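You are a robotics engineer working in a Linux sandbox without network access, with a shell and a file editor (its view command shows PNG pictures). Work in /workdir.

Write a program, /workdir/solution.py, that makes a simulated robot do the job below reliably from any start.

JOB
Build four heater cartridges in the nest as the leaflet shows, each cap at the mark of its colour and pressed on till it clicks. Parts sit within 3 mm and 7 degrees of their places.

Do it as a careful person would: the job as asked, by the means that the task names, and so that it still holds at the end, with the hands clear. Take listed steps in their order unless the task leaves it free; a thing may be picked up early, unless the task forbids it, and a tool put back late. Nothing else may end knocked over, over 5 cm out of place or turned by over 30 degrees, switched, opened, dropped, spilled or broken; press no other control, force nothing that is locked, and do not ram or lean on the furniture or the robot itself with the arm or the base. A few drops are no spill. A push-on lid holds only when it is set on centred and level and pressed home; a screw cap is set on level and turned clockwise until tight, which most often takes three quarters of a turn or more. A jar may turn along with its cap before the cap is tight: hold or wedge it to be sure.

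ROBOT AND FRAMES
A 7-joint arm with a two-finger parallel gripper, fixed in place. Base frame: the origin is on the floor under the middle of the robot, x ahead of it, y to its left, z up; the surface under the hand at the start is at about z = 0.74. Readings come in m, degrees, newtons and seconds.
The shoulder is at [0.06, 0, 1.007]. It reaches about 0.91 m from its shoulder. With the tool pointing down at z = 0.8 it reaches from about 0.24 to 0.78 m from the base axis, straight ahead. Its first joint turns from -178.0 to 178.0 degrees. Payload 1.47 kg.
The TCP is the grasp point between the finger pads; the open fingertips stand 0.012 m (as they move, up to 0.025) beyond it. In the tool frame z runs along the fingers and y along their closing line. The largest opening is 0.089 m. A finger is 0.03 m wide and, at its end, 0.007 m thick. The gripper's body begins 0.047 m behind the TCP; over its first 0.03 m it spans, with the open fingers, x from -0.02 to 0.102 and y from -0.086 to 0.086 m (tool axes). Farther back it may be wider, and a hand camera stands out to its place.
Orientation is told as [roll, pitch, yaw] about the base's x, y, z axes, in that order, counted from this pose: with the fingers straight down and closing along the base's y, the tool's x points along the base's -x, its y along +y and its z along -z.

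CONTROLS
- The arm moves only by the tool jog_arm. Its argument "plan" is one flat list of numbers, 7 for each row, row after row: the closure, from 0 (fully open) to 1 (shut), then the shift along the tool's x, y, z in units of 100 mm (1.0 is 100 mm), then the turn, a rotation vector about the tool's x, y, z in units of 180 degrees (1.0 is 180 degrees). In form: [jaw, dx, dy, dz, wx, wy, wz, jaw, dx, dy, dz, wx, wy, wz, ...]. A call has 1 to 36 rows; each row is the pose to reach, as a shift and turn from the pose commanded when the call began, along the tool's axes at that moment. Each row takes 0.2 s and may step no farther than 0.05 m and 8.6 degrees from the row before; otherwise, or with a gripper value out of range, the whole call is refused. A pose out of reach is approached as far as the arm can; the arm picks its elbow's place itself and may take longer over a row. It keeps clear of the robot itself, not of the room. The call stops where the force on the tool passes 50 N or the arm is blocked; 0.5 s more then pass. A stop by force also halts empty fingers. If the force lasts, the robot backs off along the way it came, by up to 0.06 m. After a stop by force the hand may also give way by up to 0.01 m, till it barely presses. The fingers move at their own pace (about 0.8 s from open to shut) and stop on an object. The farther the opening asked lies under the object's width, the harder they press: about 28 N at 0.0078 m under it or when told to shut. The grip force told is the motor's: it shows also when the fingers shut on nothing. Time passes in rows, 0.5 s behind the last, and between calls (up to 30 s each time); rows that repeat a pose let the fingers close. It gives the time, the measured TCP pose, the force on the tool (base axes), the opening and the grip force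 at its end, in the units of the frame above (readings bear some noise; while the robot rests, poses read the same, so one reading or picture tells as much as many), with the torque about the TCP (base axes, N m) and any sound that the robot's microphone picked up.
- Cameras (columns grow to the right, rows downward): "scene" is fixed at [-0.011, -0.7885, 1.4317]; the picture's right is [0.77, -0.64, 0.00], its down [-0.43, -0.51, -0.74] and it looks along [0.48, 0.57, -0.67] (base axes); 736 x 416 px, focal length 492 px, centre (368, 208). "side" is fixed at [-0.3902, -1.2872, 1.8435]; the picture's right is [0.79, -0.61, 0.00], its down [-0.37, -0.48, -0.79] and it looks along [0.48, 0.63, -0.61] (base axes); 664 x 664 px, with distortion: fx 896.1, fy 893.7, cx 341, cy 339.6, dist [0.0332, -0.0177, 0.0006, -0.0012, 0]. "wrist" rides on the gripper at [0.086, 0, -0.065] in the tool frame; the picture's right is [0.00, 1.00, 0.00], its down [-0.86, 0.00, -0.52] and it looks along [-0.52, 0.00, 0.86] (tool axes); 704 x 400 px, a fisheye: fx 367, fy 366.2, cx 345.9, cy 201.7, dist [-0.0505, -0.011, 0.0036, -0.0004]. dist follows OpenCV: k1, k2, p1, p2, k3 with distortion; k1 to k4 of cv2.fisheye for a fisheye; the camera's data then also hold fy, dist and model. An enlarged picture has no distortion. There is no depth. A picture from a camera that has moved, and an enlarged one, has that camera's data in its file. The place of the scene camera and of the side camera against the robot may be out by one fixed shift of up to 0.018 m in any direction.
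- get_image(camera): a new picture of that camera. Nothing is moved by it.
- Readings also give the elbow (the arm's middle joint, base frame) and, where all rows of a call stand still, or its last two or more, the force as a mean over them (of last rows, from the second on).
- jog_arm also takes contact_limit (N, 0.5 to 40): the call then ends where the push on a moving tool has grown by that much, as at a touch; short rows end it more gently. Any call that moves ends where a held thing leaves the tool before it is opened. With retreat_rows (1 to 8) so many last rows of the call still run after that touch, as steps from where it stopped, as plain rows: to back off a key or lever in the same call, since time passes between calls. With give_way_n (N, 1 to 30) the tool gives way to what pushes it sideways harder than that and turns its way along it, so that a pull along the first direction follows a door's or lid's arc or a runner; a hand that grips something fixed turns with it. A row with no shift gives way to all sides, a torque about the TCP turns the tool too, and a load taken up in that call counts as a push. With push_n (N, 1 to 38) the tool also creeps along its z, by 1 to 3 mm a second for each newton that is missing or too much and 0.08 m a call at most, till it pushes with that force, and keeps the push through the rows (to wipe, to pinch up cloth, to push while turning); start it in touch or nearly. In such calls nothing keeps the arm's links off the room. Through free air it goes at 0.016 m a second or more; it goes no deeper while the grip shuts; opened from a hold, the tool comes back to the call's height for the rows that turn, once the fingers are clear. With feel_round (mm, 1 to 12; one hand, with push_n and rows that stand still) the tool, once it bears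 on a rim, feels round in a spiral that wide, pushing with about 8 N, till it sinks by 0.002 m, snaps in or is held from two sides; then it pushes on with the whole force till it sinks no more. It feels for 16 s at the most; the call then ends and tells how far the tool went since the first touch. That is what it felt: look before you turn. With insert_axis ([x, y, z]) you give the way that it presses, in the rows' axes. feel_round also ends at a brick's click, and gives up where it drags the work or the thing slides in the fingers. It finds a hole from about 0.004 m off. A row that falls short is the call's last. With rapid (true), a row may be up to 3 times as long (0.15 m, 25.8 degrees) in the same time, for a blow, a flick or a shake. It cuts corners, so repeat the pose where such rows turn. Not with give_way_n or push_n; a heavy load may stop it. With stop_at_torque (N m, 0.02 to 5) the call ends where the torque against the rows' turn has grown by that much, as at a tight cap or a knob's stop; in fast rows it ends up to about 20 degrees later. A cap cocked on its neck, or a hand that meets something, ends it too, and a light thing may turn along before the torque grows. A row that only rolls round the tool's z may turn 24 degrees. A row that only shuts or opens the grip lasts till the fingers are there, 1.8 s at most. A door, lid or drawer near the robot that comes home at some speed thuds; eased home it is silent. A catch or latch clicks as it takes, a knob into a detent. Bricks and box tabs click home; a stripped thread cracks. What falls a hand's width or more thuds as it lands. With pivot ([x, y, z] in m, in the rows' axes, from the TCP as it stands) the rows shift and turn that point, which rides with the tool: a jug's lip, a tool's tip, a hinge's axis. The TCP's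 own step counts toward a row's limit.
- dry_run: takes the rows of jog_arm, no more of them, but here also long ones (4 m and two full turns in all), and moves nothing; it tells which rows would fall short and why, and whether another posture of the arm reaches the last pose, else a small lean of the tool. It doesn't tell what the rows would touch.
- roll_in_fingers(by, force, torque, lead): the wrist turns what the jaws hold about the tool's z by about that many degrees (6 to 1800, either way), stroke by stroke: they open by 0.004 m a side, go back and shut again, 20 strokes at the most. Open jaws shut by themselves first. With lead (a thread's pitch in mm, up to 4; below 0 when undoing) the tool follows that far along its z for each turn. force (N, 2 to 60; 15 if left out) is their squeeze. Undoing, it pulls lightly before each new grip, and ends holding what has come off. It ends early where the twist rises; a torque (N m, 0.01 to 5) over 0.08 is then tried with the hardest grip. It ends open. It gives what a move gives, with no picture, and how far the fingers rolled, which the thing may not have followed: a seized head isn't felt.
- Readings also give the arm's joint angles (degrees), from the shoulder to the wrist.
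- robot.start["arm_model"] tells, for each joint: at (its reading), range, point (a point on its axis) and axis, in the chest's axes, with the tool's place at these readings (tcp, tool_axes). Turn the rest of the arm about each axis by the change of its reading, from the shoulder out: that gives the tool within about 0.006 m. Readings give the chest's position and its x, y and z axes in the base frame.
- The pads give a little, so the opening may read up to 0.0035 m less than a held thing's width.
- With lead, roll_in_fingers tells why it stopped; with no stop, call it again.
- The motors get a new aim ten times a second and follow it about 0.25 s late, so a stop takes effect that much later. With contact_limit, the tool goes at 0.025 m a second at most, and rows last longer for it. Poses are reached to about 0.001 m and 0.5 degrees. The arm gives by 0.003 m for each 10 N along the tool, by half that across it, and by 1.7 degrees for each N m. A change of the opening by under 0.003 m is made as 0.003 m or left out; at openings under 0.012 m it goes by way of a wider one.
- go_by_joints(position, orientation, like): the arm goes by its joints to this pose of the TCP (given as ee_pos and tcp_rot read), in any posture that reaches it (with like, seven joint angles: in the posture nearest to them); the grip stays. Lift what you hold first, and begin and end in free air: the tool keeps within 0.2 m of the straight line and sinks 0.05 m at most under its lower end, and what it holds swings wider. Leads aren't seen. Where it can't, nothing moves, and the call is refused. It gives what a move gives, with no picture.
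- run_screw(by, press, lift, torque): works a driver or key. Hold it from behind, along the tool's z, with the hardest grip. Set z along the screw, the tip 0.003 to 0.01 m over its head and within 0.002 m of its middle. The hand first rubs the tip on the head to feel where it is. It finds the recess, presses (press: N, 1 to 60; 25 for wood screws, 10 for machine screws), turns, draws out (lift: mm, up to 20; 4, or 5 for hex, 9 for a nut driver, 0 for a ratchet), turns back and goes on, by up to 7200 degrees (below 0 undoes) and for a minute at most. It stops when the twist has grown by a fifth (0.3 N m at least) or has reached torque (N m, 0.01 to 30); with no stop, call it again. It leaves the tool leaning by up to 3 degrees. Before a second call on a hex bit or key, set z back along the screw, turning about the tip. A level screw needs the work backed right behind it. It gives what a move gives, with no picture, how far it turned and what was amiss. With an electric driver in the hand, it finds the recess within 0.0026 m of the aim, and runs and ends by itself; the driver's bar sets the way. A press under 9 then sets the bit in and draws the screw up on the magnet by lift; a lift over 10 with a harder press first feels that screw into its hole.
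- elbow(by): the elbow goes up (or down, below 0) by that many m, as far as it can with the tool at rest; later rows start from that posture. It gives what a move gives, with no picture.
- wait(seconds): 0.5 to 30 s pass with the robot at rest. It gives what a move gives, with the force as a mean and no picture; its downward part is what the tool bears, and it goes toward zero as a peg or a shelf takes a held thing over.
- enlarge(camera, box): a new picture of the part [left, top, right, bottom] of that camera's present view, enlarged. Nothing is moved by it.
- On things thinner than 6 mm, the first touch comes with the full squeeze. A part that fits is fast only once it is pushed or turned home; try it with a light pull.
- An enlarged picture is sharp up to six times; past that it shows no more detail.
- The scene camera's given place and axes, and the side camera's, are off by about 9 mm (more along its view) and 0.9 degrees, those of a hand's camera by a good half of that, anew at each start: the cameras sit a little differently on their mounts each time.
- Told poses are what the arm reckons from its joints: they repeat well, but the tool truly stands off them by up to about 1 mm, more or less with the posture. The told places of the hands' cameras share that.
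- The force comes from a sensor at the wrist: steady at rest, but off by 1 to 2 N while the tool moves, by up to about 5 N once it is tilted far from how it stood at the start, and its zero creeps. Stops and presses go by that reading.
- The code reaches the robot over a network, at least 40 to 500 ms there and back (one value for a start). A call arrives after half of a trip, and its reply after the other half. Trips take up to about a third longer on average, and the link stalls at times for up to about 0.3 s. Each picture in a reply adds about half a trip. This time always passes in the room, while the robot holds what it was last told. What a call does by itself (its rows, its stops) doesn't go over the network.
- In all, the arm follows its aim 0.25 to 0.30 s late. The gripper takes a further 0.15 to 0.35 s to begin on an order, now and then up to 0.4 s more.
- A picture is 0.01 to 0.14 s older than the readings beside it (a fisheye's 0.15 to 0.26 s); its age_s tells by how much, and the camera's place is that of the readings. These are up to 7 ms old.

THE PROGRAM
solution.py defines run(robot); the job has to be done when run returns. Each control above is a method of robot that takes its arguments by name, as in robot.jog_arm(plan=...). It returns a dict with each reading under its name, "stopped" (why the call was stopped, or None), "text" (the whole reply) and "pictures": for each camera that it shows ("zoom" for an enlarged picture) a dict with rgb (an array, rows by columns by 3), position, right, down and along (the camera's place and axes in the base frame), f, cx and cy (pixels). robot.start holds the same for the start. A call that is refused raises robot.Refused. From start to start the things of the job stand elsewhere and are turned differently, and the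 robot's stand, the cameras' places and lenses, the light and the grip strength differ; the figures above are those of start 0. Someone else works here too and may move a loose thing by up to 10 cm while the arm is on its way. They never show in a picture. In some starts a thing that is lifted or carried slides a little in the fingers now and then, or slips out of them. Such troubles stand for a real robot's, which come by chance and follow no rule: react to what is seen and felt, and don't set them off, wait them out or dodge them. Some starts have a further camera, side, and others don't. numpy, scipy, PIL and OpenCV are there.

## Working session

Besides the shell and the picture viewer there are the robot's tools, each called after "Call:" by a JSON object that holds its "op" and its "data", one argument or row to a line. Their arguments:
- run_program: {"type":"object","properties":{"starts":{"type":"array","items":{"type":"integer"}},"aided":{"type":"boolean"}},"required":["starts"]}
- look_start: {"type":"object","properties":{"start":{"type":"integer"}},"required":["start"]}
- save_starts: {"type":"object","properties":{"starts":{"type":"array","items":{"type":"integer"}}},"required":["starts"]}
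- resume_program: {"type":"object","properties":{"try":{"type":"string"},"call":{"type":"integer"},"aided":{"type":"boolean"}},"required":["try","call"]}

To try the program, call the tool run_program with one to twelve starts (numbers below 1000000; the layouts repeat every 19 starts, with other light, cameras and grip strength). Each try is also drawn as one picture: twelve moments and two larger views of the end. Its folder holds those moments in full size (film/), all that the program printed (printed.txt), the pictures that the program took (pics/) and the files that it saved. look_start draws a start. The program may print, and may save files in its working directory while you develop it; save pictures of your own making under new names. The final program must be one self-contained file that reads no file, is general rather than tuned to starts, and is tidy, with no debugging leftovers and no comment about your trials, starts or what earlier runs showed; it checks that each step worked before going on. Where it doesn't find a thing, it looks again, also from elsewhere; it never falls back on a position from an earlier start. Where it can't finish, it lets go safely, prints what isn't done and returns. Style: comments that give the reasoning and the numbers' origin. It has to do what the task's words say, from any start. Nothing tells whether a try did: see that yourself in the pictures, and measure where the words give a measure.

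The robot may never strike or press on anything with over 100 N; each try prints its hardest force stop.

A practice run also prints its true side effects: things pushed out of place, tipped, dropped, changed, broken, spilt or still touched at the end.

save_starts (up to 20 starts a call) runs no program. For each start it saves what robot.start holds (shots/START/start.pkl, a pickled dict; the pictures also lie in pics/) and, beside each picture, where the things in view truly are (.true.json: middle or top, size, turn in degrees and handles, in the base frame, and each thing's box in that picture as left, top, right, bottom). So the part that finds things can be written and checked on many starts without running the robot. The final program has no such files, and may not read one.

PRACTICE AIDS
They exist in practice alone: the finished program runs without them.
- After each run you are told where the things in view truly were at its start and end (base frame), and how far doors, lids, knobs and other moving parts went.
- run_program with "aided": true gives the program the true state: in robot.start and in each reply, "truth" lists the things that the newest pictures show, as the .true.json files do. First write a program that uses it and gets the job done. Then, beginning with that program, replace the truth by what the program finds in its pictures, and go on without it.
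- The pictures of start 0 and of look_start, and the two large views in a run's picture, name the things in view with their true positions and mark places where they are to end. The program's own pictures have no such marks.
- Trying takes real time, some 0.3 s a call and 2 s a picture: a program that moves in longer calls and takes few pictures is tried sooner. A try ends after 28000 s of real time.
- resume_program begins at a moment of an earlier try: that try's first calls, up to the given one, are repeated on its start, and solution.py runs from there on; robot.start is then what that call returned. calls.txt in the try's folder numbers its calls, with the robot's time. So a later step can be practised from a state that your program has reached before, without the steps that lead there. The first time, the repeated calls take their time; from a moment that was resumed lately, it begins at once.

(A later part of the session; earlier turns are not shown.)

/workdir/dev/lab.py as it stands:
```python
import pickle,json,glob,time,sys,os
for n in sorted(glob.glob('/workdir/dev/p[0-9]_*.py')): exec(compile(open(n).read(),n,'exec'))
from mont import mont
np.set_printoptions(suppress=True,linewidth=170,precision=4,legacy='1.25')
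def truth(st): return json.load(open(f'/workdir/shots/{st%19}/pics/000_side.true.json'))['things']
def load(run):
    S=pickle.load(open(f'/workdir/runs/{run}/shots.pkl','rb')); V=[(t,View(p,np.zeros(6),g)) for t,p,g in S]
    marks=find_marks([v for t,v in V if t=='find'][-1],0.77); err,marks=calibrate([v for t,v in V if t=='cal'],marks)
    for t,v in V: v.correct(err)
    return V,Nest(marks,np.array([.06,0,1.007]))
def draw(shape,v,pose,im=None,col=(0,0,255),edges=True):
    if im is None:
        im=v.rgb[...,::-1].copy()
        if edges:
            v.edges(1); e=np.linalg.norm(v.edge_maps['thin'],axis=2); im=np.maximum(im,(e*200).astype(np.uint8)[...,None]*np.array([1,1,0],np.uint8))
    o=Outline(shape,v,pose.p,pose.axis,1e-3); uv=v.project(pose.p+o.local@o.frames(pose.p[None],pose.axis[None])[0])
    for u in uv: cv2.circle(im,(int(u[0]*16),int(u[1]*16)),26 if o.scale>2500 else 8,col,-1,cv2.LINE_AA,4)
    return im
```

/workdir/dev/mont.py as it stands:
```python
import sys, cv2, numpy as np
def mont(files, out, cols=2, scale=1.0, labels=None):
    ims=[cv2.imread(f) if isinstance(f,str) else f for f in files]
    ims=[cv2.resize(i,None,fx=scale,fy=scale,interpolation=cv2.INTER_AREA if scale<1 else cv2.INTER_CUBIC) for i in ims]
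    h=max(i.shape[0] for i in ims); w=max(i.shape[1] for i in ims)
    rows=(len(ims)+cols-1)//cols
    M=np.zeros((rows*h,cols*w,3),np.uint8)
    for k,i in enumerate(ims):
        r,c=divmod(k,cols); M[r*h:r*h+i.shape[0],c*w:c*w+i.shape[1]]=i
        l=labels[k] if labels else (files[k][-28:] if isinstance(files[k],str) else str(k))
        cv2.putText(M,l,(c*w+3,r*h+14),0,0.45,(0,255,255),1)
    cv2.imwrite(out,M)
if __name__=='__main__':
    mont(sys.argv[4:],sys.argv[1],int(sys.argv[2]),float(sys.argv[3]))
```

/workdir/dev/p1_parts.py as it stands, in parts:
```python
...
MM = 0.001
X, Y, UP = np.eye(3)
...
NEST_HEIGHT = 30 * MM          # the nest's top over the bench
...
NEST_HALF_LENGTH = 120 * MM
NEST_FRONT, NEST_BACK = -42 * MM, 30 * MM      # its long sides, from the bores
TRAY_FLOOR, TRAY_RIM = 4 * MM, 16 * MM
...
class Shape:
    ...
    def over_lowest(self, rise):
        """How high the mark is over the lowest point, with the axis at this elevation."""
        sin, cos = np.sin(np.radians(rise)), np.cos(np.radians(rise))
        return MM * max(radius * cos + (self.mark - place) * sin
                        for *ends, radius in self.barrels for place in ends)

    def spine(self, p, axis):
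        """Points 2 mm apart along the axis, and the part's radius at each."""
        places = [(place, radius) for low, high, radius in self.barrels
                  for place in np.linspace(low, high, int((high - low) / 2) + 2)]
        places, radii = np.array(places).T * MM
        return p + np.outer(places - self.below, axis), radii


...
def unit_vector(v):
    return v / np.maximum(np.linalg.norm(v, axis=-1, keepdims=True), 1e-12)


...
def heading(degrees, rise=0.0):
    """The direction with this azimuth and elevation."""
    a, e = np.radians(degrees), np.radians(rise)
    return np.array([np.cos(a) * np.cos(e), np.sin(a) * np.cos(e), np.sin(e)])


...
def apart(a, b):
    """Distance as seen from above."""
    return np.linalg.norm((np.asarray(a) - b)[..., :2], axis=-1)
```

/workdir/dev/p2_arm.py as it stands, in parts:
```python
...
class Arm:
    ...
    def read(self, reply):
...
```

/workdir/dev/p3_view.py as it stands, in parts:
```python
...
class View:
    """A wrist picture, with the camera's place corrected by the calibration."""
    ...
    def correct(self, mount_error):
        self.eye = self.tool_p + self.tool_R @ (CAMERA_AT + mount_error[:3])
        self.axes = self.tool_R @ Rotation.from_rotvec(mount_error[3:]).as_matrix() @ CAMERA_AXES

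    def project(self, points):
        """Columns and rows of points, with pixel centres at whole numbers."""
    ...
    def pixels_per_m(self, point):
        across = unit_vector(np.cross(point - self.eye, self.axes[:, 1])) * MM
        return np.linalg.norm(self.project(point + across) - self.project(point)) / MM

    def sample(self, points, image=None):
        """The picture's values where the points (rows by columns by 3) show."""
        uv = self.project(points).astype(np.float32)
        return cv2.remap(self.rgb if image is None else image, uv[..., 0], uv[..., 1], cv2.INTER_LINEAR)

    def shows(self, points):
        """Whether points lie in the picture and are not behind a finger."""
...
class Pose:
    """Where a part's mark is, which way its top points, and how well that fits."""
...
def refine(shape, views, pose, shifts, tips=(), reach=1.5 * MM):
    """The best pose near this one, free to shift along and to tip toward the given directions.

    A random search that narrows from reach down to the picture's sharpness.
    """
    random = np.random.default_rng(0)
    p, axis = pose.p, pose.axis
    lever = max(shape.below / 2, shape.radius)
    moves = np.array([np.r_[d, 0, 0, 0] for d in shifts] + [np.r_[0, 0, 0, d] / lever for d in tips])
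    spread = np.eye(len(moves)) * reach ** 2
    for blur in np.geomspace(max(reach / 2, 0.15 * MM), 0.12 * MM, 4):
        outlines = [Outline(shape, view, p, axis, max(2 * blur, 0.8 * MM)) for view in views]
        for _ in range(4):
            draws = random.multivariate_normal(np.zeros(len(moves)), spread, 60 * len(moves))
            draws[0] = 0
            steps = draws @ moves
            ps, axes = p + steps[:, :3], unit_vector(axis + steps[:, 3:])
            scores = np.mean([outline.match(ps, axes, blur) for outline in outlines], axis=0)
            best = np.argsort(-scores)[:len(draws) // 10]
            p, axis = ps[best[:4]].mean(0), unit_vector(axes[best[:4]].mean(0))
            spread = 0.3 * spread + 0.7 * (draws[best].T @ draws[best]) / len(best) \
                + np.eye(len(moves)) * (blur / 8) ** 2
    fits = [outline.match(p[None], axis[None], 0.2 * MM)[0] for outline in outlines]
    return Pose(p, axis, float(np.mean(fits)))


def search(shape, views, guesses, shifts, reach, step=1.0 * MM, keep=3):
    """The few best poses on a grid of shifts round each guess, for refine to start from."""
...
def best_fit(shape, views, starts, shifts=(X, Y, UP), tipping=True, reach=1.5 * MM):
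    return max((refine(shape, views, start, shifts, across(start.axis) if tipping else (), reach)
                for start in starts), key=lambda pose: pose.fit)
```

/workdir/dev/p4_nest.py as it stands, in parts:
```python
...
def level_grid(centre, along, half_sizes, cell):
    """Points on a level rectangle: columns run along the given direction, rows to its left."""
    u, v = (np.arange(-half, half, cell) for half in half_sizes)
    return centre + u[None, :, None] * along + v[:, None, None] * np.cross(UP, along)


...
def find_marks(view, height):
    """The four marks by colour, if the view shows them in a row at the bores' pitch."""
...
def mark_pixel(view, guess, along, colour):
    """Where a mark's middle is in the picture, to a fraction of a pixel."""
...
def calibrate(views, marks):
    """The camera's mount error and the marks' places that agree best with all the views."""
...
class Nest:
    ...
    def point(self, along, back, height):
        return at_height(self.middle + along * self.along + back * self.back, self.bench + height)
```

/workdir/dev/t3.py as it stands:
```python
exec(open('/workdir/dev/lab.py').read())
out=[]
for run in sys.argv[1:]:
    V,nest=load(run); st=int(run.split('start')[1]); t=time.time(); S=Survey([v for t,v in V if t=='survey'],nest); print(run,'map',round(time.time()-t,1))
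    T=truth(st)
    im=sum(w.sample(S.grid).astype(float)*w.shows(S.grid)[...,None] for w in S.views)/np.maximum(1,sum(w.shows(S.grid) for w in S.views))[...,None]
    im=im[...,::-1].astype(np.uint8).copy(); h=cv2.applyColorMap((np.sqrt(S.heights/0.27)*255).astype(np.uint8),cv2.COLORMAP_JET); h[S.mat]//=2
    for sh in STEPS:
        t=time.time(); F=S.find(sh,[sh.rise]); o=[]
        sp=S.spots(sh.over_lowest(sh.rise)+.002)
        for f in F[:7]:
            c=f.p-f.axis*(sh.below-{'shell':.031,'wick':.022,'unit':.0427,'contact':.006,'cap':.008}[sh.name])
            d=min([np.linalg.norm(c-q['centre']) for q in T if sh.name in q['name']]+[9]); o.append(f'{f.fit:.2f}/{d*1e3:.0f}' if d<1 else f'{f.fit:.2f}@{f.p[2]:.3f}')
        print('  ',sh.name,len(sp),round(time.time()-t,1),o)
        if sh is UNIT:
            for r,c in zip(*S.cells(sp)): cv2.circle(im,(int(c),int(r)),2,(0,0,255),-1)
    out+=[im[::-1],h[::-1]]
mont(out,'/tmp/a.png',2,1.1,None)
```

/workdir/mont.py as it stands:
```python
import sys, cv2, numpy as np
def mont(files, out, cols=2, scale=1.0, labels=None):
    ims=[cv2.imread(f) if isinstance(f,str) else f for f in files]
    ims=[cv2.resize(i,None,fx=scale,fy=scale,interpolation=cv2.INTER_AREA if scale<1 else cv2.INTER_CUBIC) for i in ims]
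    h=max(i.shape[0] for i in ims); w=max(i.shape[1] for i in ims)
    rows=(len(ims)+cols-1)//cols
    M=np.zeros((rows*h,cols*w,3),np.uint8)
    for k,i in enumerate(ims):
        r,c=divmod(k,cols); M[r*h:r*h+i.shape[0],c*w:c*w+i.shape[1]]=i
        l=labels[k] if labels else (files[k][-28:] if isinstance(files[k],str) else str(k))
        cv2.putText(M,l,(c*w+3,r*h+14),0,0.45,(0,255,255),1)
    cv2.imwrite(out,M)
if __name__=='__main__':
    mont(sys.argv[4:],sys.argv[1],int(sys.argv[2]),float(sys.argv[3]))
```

View /tmp/a.png

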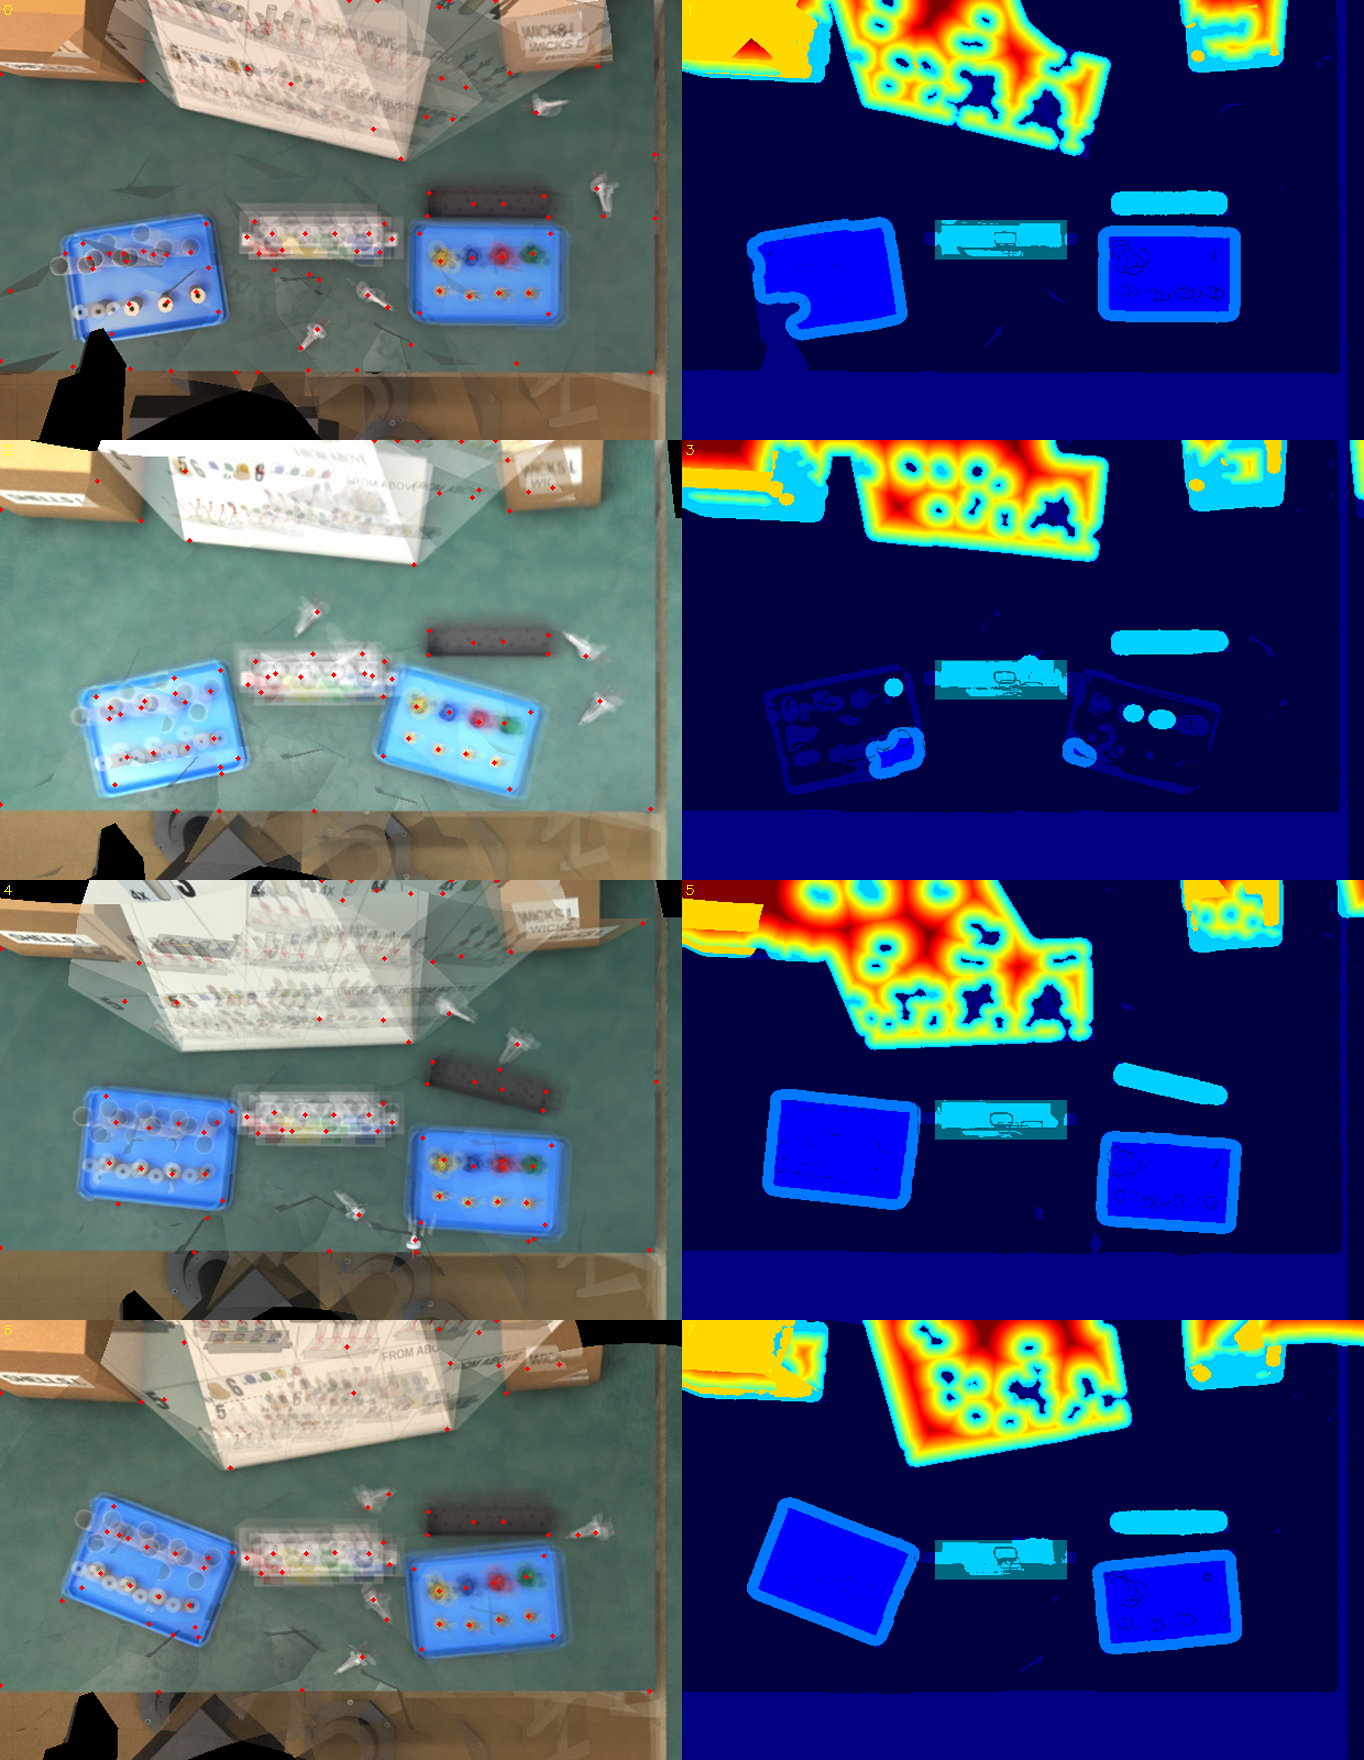

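```bash
cd /workdir && cat > dev/p5_bench.py <<'E'


# ---------------------------------------------------------------------------
# The bench as seen from above: what stands how high, and where the parts lie
# ---------------------------------------------------------------------------
CELL = 2 * MM


def disc(radius):
    size = 2 * round(radius / CELL) + 1
    return cv2.getStructuringElement(cv2.MORPH_ELLIPSE, (size, size))


def tidy(mask, operation, radius):
    return cv2.morphologyEx(mask.astype(np.uint8), operation, disc(radius)) > 0


def log_colours(view):
    return np.log(cv2.GaussianBlur(view.rgb, (0, 0), 1).astype(np.float32) + 8)


def surface_kinds(view, mat_colour):
    """For each pixel: bench mat, blue tray, dark grey, pale. Colours count against
    the mat's, which takes out the light's strength and cast."""
    red, green, blue = np.moveaxis(log_colours(view) - mat_colour, -1, 0)
    tray = (blue - green > 0.25) | ((blue > 0.42) & (red - blue < 0.12))
    mat = (np.abs(red - green) < 0.17) & (np.abs(blue - green) < 0.12) & (green < 0.4) & (green > -0.8)
    grey = ~mat & (green < 0.05) & (red - blue < 0.75)
    pale = (red > 0.55) & (red - blue > 0.12) & (red - blue < 0.8)
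    return np.dstack([tidy(mat, cv2.MORPH_OPEN, 2 * CELL), tray, grey, pale]).astype(np.float32)


class Survey:
    """A map of the bench round the nest, made from a few wide pictures."""

    def __init__(self, views, nest):
        self.views, self.nest = views, nest
        self.grid = level_grid(nest.point(0.04, 0.03, 0), nest.along, (0.62, 0.4), CELL)
        along, back = ((self.grid - nest.middle) @ direction for direction in (nest.along, nest.back))
        near = level_grid(nest.point(0, 0, 0), nest.along, (0.15, 0.15), 5 * MM)
        mat_colour = np.median(np.vstack([view.sample(near, log_colours(view))[view.shows(near)]
                                          for view in views]), axis=0)
        self.layers = [np.dstack([surface_kinds(view, mat_colour), view.busy()]) for view in views]
        self.levels = {}
        mat, blue, grey, pale, _ = self.level(0)
        # What stands up hides the mat behind it in some views, so a few sights of it are enough.
        self.mat = mat > 0.12
        self.trays = np.zeros(mat.shape, np.uint8)
        for outline in cv2.findContours(tidy(blue > 0.55, cv2.MORPH_OPEN, 3 * MM).astype(np.uint8),
                                        cv2.RETR_EXTERNAL, cv2.CHAIN_APPROX_SIMPLE)[0]:
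            if cv2.contourArea(cv2.convexHull(outline)) * CELL ** 2 > 0.015:
                cv2.fillConvexPoly(self.trays, cv2.convexHull(outline), 1)
        self.trays = self.trays > 0
        # Anything wider than a part: the floor before the bench, a dark bar as high as
        # the nest, and behind them the cardboard boxes and the pale leaflet.
        others = tidy(~self.mat & ~self.trays, cv2.MORPH_OPEN, 12 * MM)
        self.floor = others & (back < -0.1)
        self.tall = tidy(others & (back > 0.07) & (grey < 0.5), cv2.MORPH_OPEN, 12 * MM)
        self.tall = ndimage.binary_fill_holes(tidy(self.tall, cv2.MORPH_CLOSE, 20 * MM))
        # The leaflet leans back: 0.26 m up within 0.08 m.
        leaflet = cv2.dilate(np.minimum(0.02 + 3.3 * CELL * np.cumsum(self.tall, 0), 0.27), np.ones((1, 21)))
        in_nest = (np.abs(along) < NEST_HALF_LENGTH) & (back > NEST_FRONT) & (back < NEST_BACK)
        bar = tidy(others & (grey > 0.5), cv2.MORPH_OPEN, 12 * MM)
        bar = cv2.dilate(bar.astype(np.uint8), np.ones((9, 9))) & ~self.mat & ~self.trays & ~self.floor
        self.heights = np.select(
            [self.tall & (pale > 0.5), self.tall, in_nest | (bar > 0), tidy(self.trays, cv2.MORPH_ERODE, 20 * MM),
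             self.trays, (np.abs(along) < NEST_HALF_LENGTH + 22 * MM) & (np.abs(back + 6 * MM) < 14 * MM)],
            [leaflet, np.maximum(leaflet, 0.12), NEST_HEIGHT, TRAY_FLOOR, TRAY_RIM, NEST_TABS],
            0).astype(np.float32) + nest.bench

    def level(self, height):
        """The share of the views that show each kind of surface at this height, and how busy it is."""
        step = round(height / (6 * MM))
        if step not in self.levels:
            grid = (self.grid + step * 6 * MM * UP)[::2, ::2]
            total, count = 0, 1e-3
            for view, layers in zip(self.views, self.layers):
                shown = (view.shows(grid) & (unit_vector(view.eye - grid)[..., 2] > 0.6))[..., None]
                total, count = total + shown * view.sample(grid, layers), count + shown
            rows, columns = np.indices(self.grid.shape[:2], np.float32) / 2
            self.levels[step] = np.moveaxis(cv2.remap((total / count).astype(np.float32), columns, rows,
                                                      cv2.INTER_LINEAR, borderMode=cv2.BORDER_REPLICATE), -1, 0)
        return self.levels[step]

    def cells(self, points):
        """Rows and columns of the map under these points."""
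        offset = (points - self.grid[0, 0]) / CELL
        return tuple(np.clip(np.rint(offset @ direction).astype(int), 0, size - 1)
                     for direction, size in zip((self.nest.back, self.nest.along), self.heights.shape))

    def spots(self, height, upright):
        """Places at this height where edges of many directions meet in all views, as at a small part."""
        mat, blue, grey, _, busy = self.level(height)
        room = ~self.tall & ~self.floor & (ndimage.minimum_filter(self.heights, 9) < self.nest.bench + height)
        if not upright:
            # A lying part takes many more trials, so only what differs from its ground is tried.
            room &= tidy(mat + blue * self.trays + grey * (self.heights > self.nest.bench + 0.02) < 0.45,
                         cv2.MORPH_DILATE, 4 * MM)
        busy = busy * room
        return self.grid[(busy == ndimage.maximum_filter(busy, 13)) & (busy > 0.025)] + height * UP

    def best_views(self, point):
        """The three nearest views that show all round the point."""
        around = point + 25 * MM * np.array([X, -X, Y, -Y])
        views = [view for view in self.views if view.shows(around).all()]
        return sorted(views, key=lambda view: np.linalg.norm(view.eye - point))[:3]

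    def rests(self, shape, pose):
        """Whether a part in this pose would lie on something, neither in it nor in the air."""
        points, radii = shape.spine(pose.p, pose.axis)
        undersides = points[:, 2] - radii * np.linalg.norm(pose.axis[:2])
        lowest, highest = (extreme(self.heights, 7)[self.cells(points)]
                           for extreme in (ndimage.minimum_filter, ndimage.maximum_filter))
        return (undersides - lowest).min() > -6 * MM and (undersides - highest).min() < 6 * MM

    def find(self, shape, rises, floors, taken, most):
        """The poses of a shape at about these elevations that the views agree on best."""
        rough = []
        for rise, floor in itertools.product(rises, floors):
            upright = abs(rise) == 90
            axes = [np.sign(rise) * UP] if upright else [heading(a, rise) for a in range(0, 360, 15)]
            for spot in self.spots(floor + shape.over_lowest(rise), upright):
                views = self.best_views(spot)
                if len(views) > 1 and not any(part.covers(spot) for part in taken):
                    guesses = [Pose(spot, axis) for axis in axes]
                    starts = search(shape, views[:2], guesses, (X, Y), 16 * MM, 2.5 * MM, keep=2 - upright)
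                    rough += [(start, views, upright) for start in starts]
        found = []
        for start, views, upright in sorted(rough, key=lambda trial: -trial[0].fit)[:most]:
            pose = best_fit(shape, views, [start], tipping=not upright, reach=3 * MM)
            if pose.fit > 0.3 and self.rests(shape, pose):
                found.append(Part(shape, pose))
        return found


@dataclass(eq=False)
class Part:
    shape: Shape
    pose: Pose
    colour: str = ""

    def covers(self, point):
        points, radii = self.shape.spine(self.pose.p, self.pose.axis)
        return bool(np.any(apart(points, point) < radii + 6 * MM))
E
sed -i 's/^NEST_HALF_LENGTH = .*/NEST_HALF_LENGTH = 120 * MM\nNEST_TABS = 9 * MM             # the height of the screwed-down tabs at its ends/' dev/p1_parts.py
python3 - <<'E'
s=open('/workdir/dev/p3_view.py').read()
s=s.replace('''    for blur in np.geomspace(max(reach / 2, 0.15 * MM), 0.12 * MM, 4):
''','''    finest = max(0.12 * MM, 0.7 / views[0].pixels_per_m(p))
    for blur in np.geomspace(max(reach / 2, finest), finest, 2 + int(np.log2(max(reach / finest / 3, 1)))):
''')
open('/workdir/dev/p3_view.py','w').write(s)
s=open('/workdir/dev/t3.py').read()
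s=s.replace("F=S.find(sh,[sh.rise]); o=[]","F=[];o=[]\n        for q in sorted(S.find(sh,[sh.rise],[0.002],[],20),key=lambda q:-q.pose.fit):\n            if not any(k.covers(q.pose.p) for k in F): F.append(q)\n        F=[q.pose for q in F]")
s=s.replace("+.002)","+.002,sh.rise==90)").replace("np.sqrt(S.heights/0.27)","np.sqrt(np.clip(S.heights-nest.bench,0,.27)/0.27)")
open('/workdir/dev/t3.py','w').write(s)
E
rm -f /tmp/a.png; python3 dev/t3.py 010_start8 010_start10 010_start14 010_start15
```

```text
010_start8 map 0.7
   shell 124 1.3 ['0.75/1', '0.70/2', '0.65/2', '0.56/2', '0.37/477', '0.32/524']
   wick 99 1.3 ['0.62/2']
   unit 92 8.2 ['0.56/1', '0.52/3', '0.47/1', '0.47/1']
   contact 100 1.1 ['0.61/1', '0.57/2', '0.55/1', '0.53/1']
   cap 105 1.1 ['0.73@0.763', '0.71@0.762', '0.69@0.761', '0.66@0.761', '0.44@0.766', '0.37@0.764', '0.33@0.755']
010_start10 map 0.7
   shell 109 1.3 ['0.63/2', '0.59/2', '0.52/3', '0.32/78']
   wick 81 1.3 ['0.52/1', '0.52/1', '0.49/1', '0.38/2']
   unit 73 7.3 ['0.47/2', '0.45/2', '0.41/2']
   contact 79 1.1 ['0.48/1', '0.46/2', '0.44/1', '0.42/1', '0.37/69', '0.34/66', '0.33/60']
   cap 84 1.0 ['0.69@0.762', '0.67@0.759', '0.64@0.759', '0.56@0.762']
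010_start14 map 0.7
   shell 134 1.5 ['0.75/3', '0.68/2', '0.63/3', '0.54/2']
   wick 95 1.4 ['0.66/3', '0.65/2', '0.60/2', '0.58/2']
   unit 78 8.2 ['0.50/3', '0.41/2', '0.38/1', '0.37/23', '0.33/650']
   contact 90 1.2 ['0.57/3', '0.56/2', '0.52/3', '0.51/2', '0.37/66', '0.37/68', '0.34/69']
   cap 92 1.1 ['0.68@0.760', '0.68@0.761', '0.67@0.761', '0.67@0.763']
010_start15 map 0.7
   shell 104 1.5 ['0.73/2', '0.70/5', '0.68/1', '0.59/2', '0.34/394', '0.30/489']
   wick 81 1.3 ['0.66/2', '0.61/1', '0.61/1', '0.60/1']
   unit 73 7.6 ['0.51/4', '0.49/4', '0.48/5', '0.48/5']
   contact 79 1.1 ['0.61/4', '0.60/5', '0.59/5', '0.55/4']
   cap 82 1.1 ['0.75@0.764', '0.74@0.765', '0.73@0.764', '0.67@0.765']
```

View /tmp/a.png

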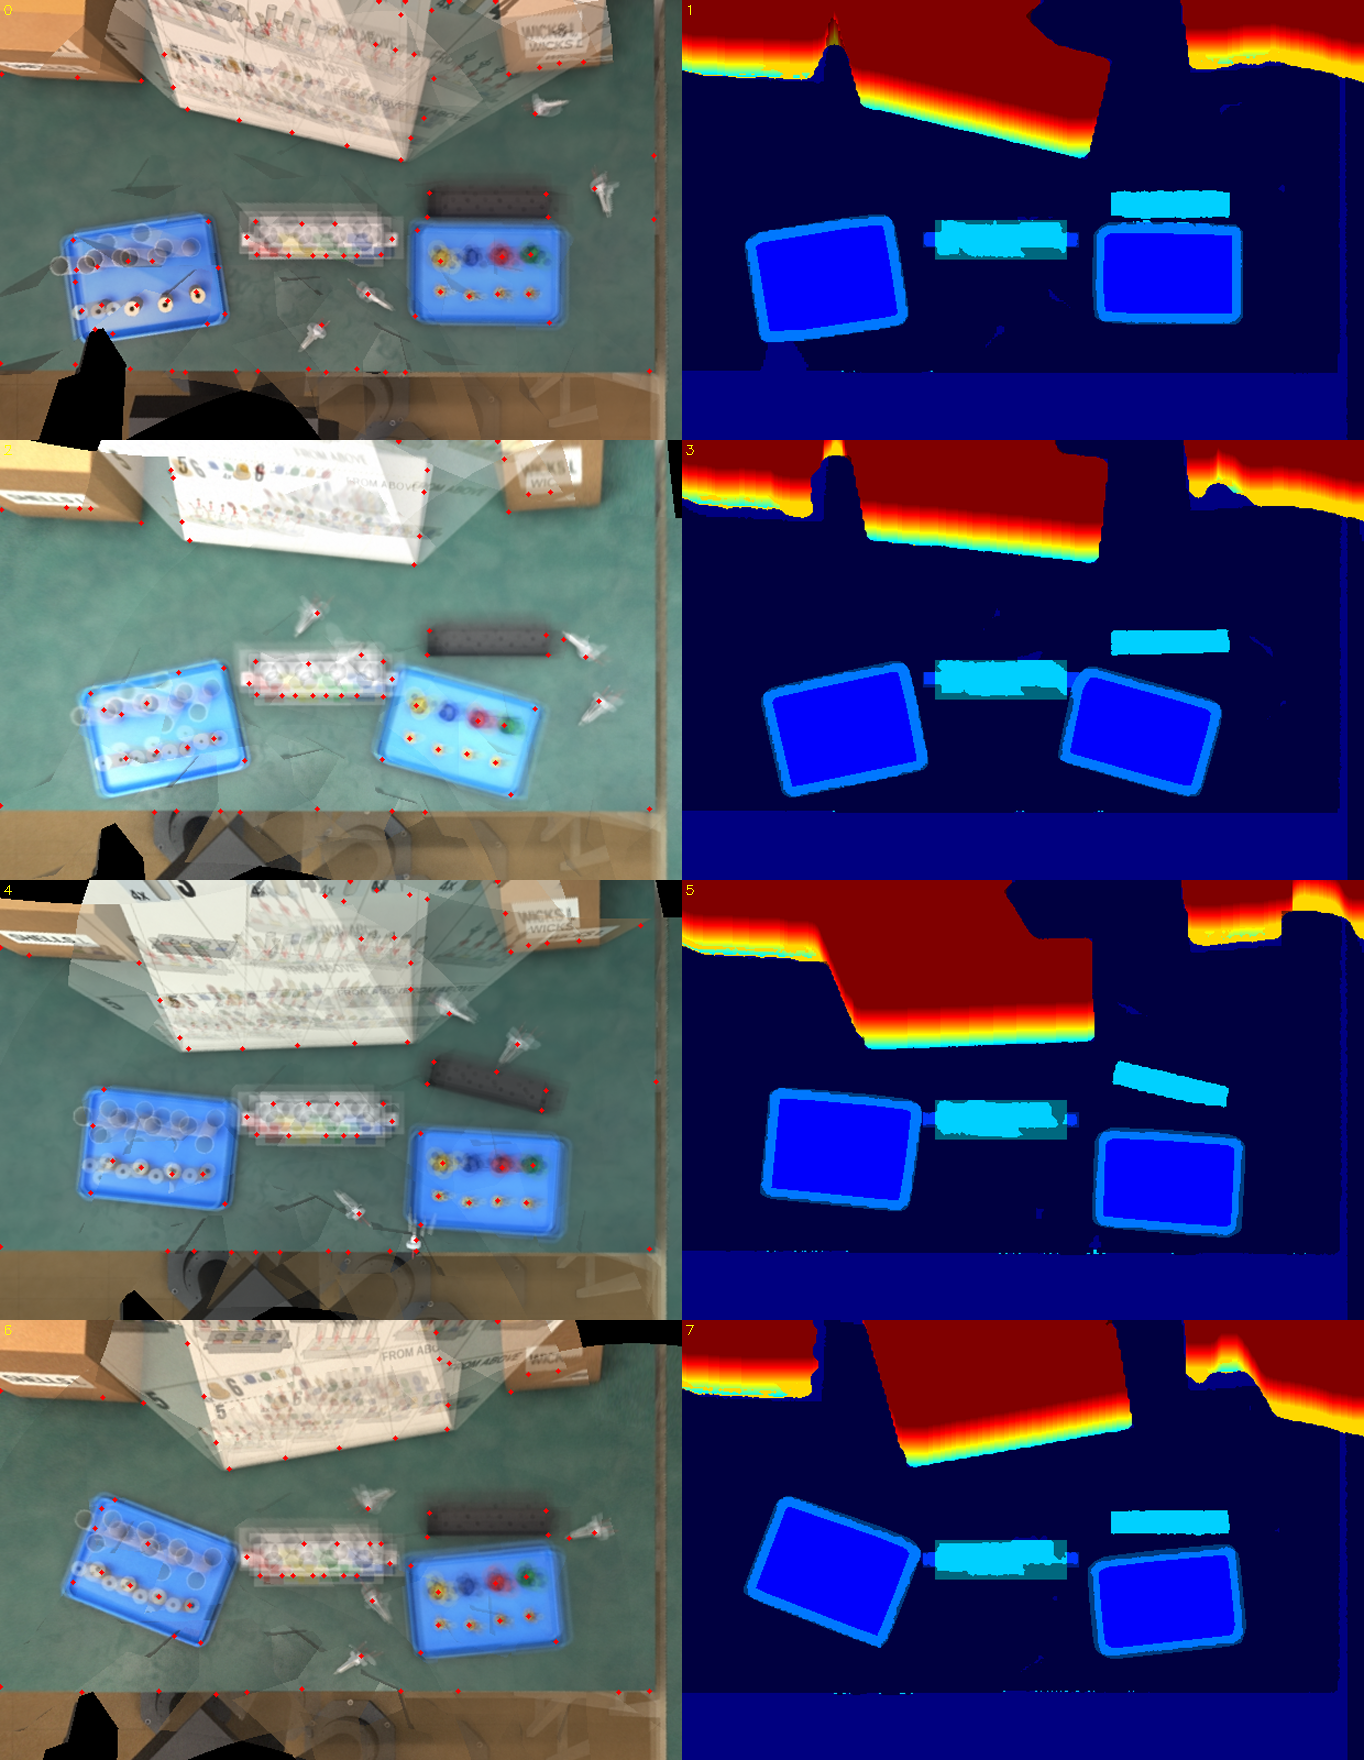

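```bash
cd /workdir && cat > dev/t4.py <<'E'
exec(open('/workdir/dev/lab.py').read())
for run in sys.argv[1:]:
    S=pickle.load(open(f'/workdir/runs/{run}/shots.pkl','rb')); V=[(t,View(p,np.zeros(6),g)) for t,p,g in S]
    marks=find_marks([v for t,v in V if t=='find'][-1],0.77); views=[v for t,v in V if t=='cal']; err,marks=calibrate(views,marks)
    for t,v in V: v.correct(err)
    P=np.array(list(marks.values())); along=unit_vector(P[3]-P[0]); print(run,views[0].picture['f'],views[0].picture['cx'],views[0].picture['age_s'],(err*1e3).round(1),(np.linalg.norm(np.diff(P,axis=0),axis=1)*1e3).round(2),P[0,2].round(4))
    for vs in (views,[v for t,v in V if t in('cal','survey')]):
      seen=[(v,i,mark_pixel(v,p,along,c)) for v in vs for i,(c,p) in enumerate(marks.items())]; seen=[s for s in seen if s[2] is not None]
      base=dict(views[0].picture)
      for extra in (0,1,4):
        def f(x):
            e=np.r_[x[15:],np.zeros(4-extra)]
            for v in vs: v.correct(x[:6]); v.picture.update(f=base['f']*(1+e[0]),fy=base['fy']*(1+e[0]),cx=base['cx']+e[1]*400,cy=base['cy']+e[2]*400,dist=[base['dist'][0]+e[3]]+list(base['dist'][1:]))
            return np.concatenate([v.project(np.r_[x[7+2*i:9+2*i],x[6]])-px for v,i,px in seen])
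        r=least_squares(f,np.r_[err,P[0,2],P[:,:2].ravel(),np.zeros(extra)],loss='soft_l1',f_scale=.4,x_scale=1e-3); x=r.x
        print('  ',len(seen),extra,np.sqrt(np.mean(f(x)**2)).round(2),(x[:6]*1e3).round(1),x[6].round(4),(np.linalg.norm(x[13:15]-x[7:9])/3*1e3).round(2),(x[15:]*1e3).round(1))
        f(np.r_[x[:15],np.zeros(extra)])
E
python3 dev/t4.py 010_start8 010_start10 010_start14 010_start15
```

```text
010_start8 367.0 345.9 0.177 [ 2.5  1.6 -8.7  1.3  0.5 -7.7] [58.05 57.99 58.04] 0.7703
   32 0 0.15 [ 2.5  1.6 -8.7  1.3  0.5 -7.7] 0.7703 58.03 []
   32 1 0.15 [ 2.6  1.6 -8.8  1.3  0.4 -7.7] 0.7703 57.9 [2.8]
   32 4 0.15 [ 2.6  1.6 -8.9  3.8 -2.9 -6.1] 0.7703 57.93 [ 2.3 -2.9  3.1  0.1]
   48 0 0.16 [ 2.2  2.2 -8.4  1.4  1.1 -3.2] 0.7703 57.91 []
   48 1 0.16 [ 2.3  2.2 -8.6  1.4  1.1 -3.2] 0.7703 57.93 [0.5]
   48 4 0.14 [ 2.5  2.1 -8.7 -5.1 -2.  -8. ] 0.7703 57.93 [ 1.4  6.8  2.5 -0.6]
010_start10 367.0 345.9 0.23 [-3.1 -4.9 -1.5  4.1 -0.6 -7.4] [58.02 57.85 58.01] 0.7701
   32 0 0.21 [-3.1 -4.9 -1.5  4.1 -0.6 -7.4] 0.7701 57.96 []
   32 1 0.21 [-3.2 -4.9 -1.4  4.  -0.6 -7.1] 0.7702 58.09 [-2.8]
   32 4 0.21 [-3.1 -4.9 -1.6  2.4 -2.8 -8. ] 0.7702 58.11 [-2.7  1.7  2.2  2.9]
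   53 0 0.22 [-2.7 -4.2 -1.5  6.4 -2.1 -5.7] 0.7703 58.04 []
   53 1 0.22 [-2.4 -4.2 -1.9  6.6 -2.3 -5.6] 0.7703 58.09 [1.2]
   53 4 0.21 [-2.4 -4.3 -2.   0.9 -3.1 -9.6] 0.7703 58.08 [1.3 5.7 0.7 0.2]
010_start14 367.0 345.9 0.201 [ 9.5 -1.  -2.1 -1.5 -7.9 -5.5] [58.31 58.25 58.35] 0.7702
   32 0 0.29 [ 9.5 -1.  -2.1 -1.5 -7.9 -5.5] 0.7702 58.3 []
   32 1 0.29 [ 9.5 -1.  -2.  -1.5 -7.8 -5.5] 0.7702 58.37 [-1.5]
   32 4 0.29 [  9.6  -1.   -2.5  -2.3 -16.5  -5.8] 0.7702 58.45 [-1.8  0.8  8.2  7.4]
   53 0 0.28 [ 8.6 -0.1 -1.3 -0.6 -6.5 -0.2] 0.7702 58.01 []
   53 1 0.28 [ 8.8 -0.1 -1.5 -0.5 -6.6 -0.2] 0.7702 58.04 [0.6]
   53 4 0.27 [  8.9  -0.1  -1.5  -1.2 -10.3  -1. ] 0.7702 58.03 [ 1.   0.9  2.8 -0.4]
010_start15 367.0 345.9 0.175 [-1.   0.8 -2.2  2.4  7.2  0.2] [58.35 58.35 58.48] 0.7716
   32 0 0.29 [-1.   0.8 -2.2  2.4  7.2  0.2] 0.7716 58.39 []
   32 1 0.29 [-0.9  0.8 -2.3  2.5  7.1 -0.1] 0.7715 58.2 [4.]
   32 4 0.29 [-1.   0.7 -2.   8.5 10.2  3.2] 0.7716 58.15 [ 4.3 -6.5 -3.  -5.9]
   53 0 0.4 [-2.   1.  -0.9  3.5  8.8 -0. ] 0.7713 58.04 []
   53 1 0.39 [-2.3  0.9 -0.5  3.3  9.  -0.1] 0.7713 57.98 [-1.3]
   53 4 0.34 [-1.4  0.9 -1.9  6.6  3.   1.8] 0.7715 58.02 [ 5.1 -3.4  4.5 -6.3]
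```

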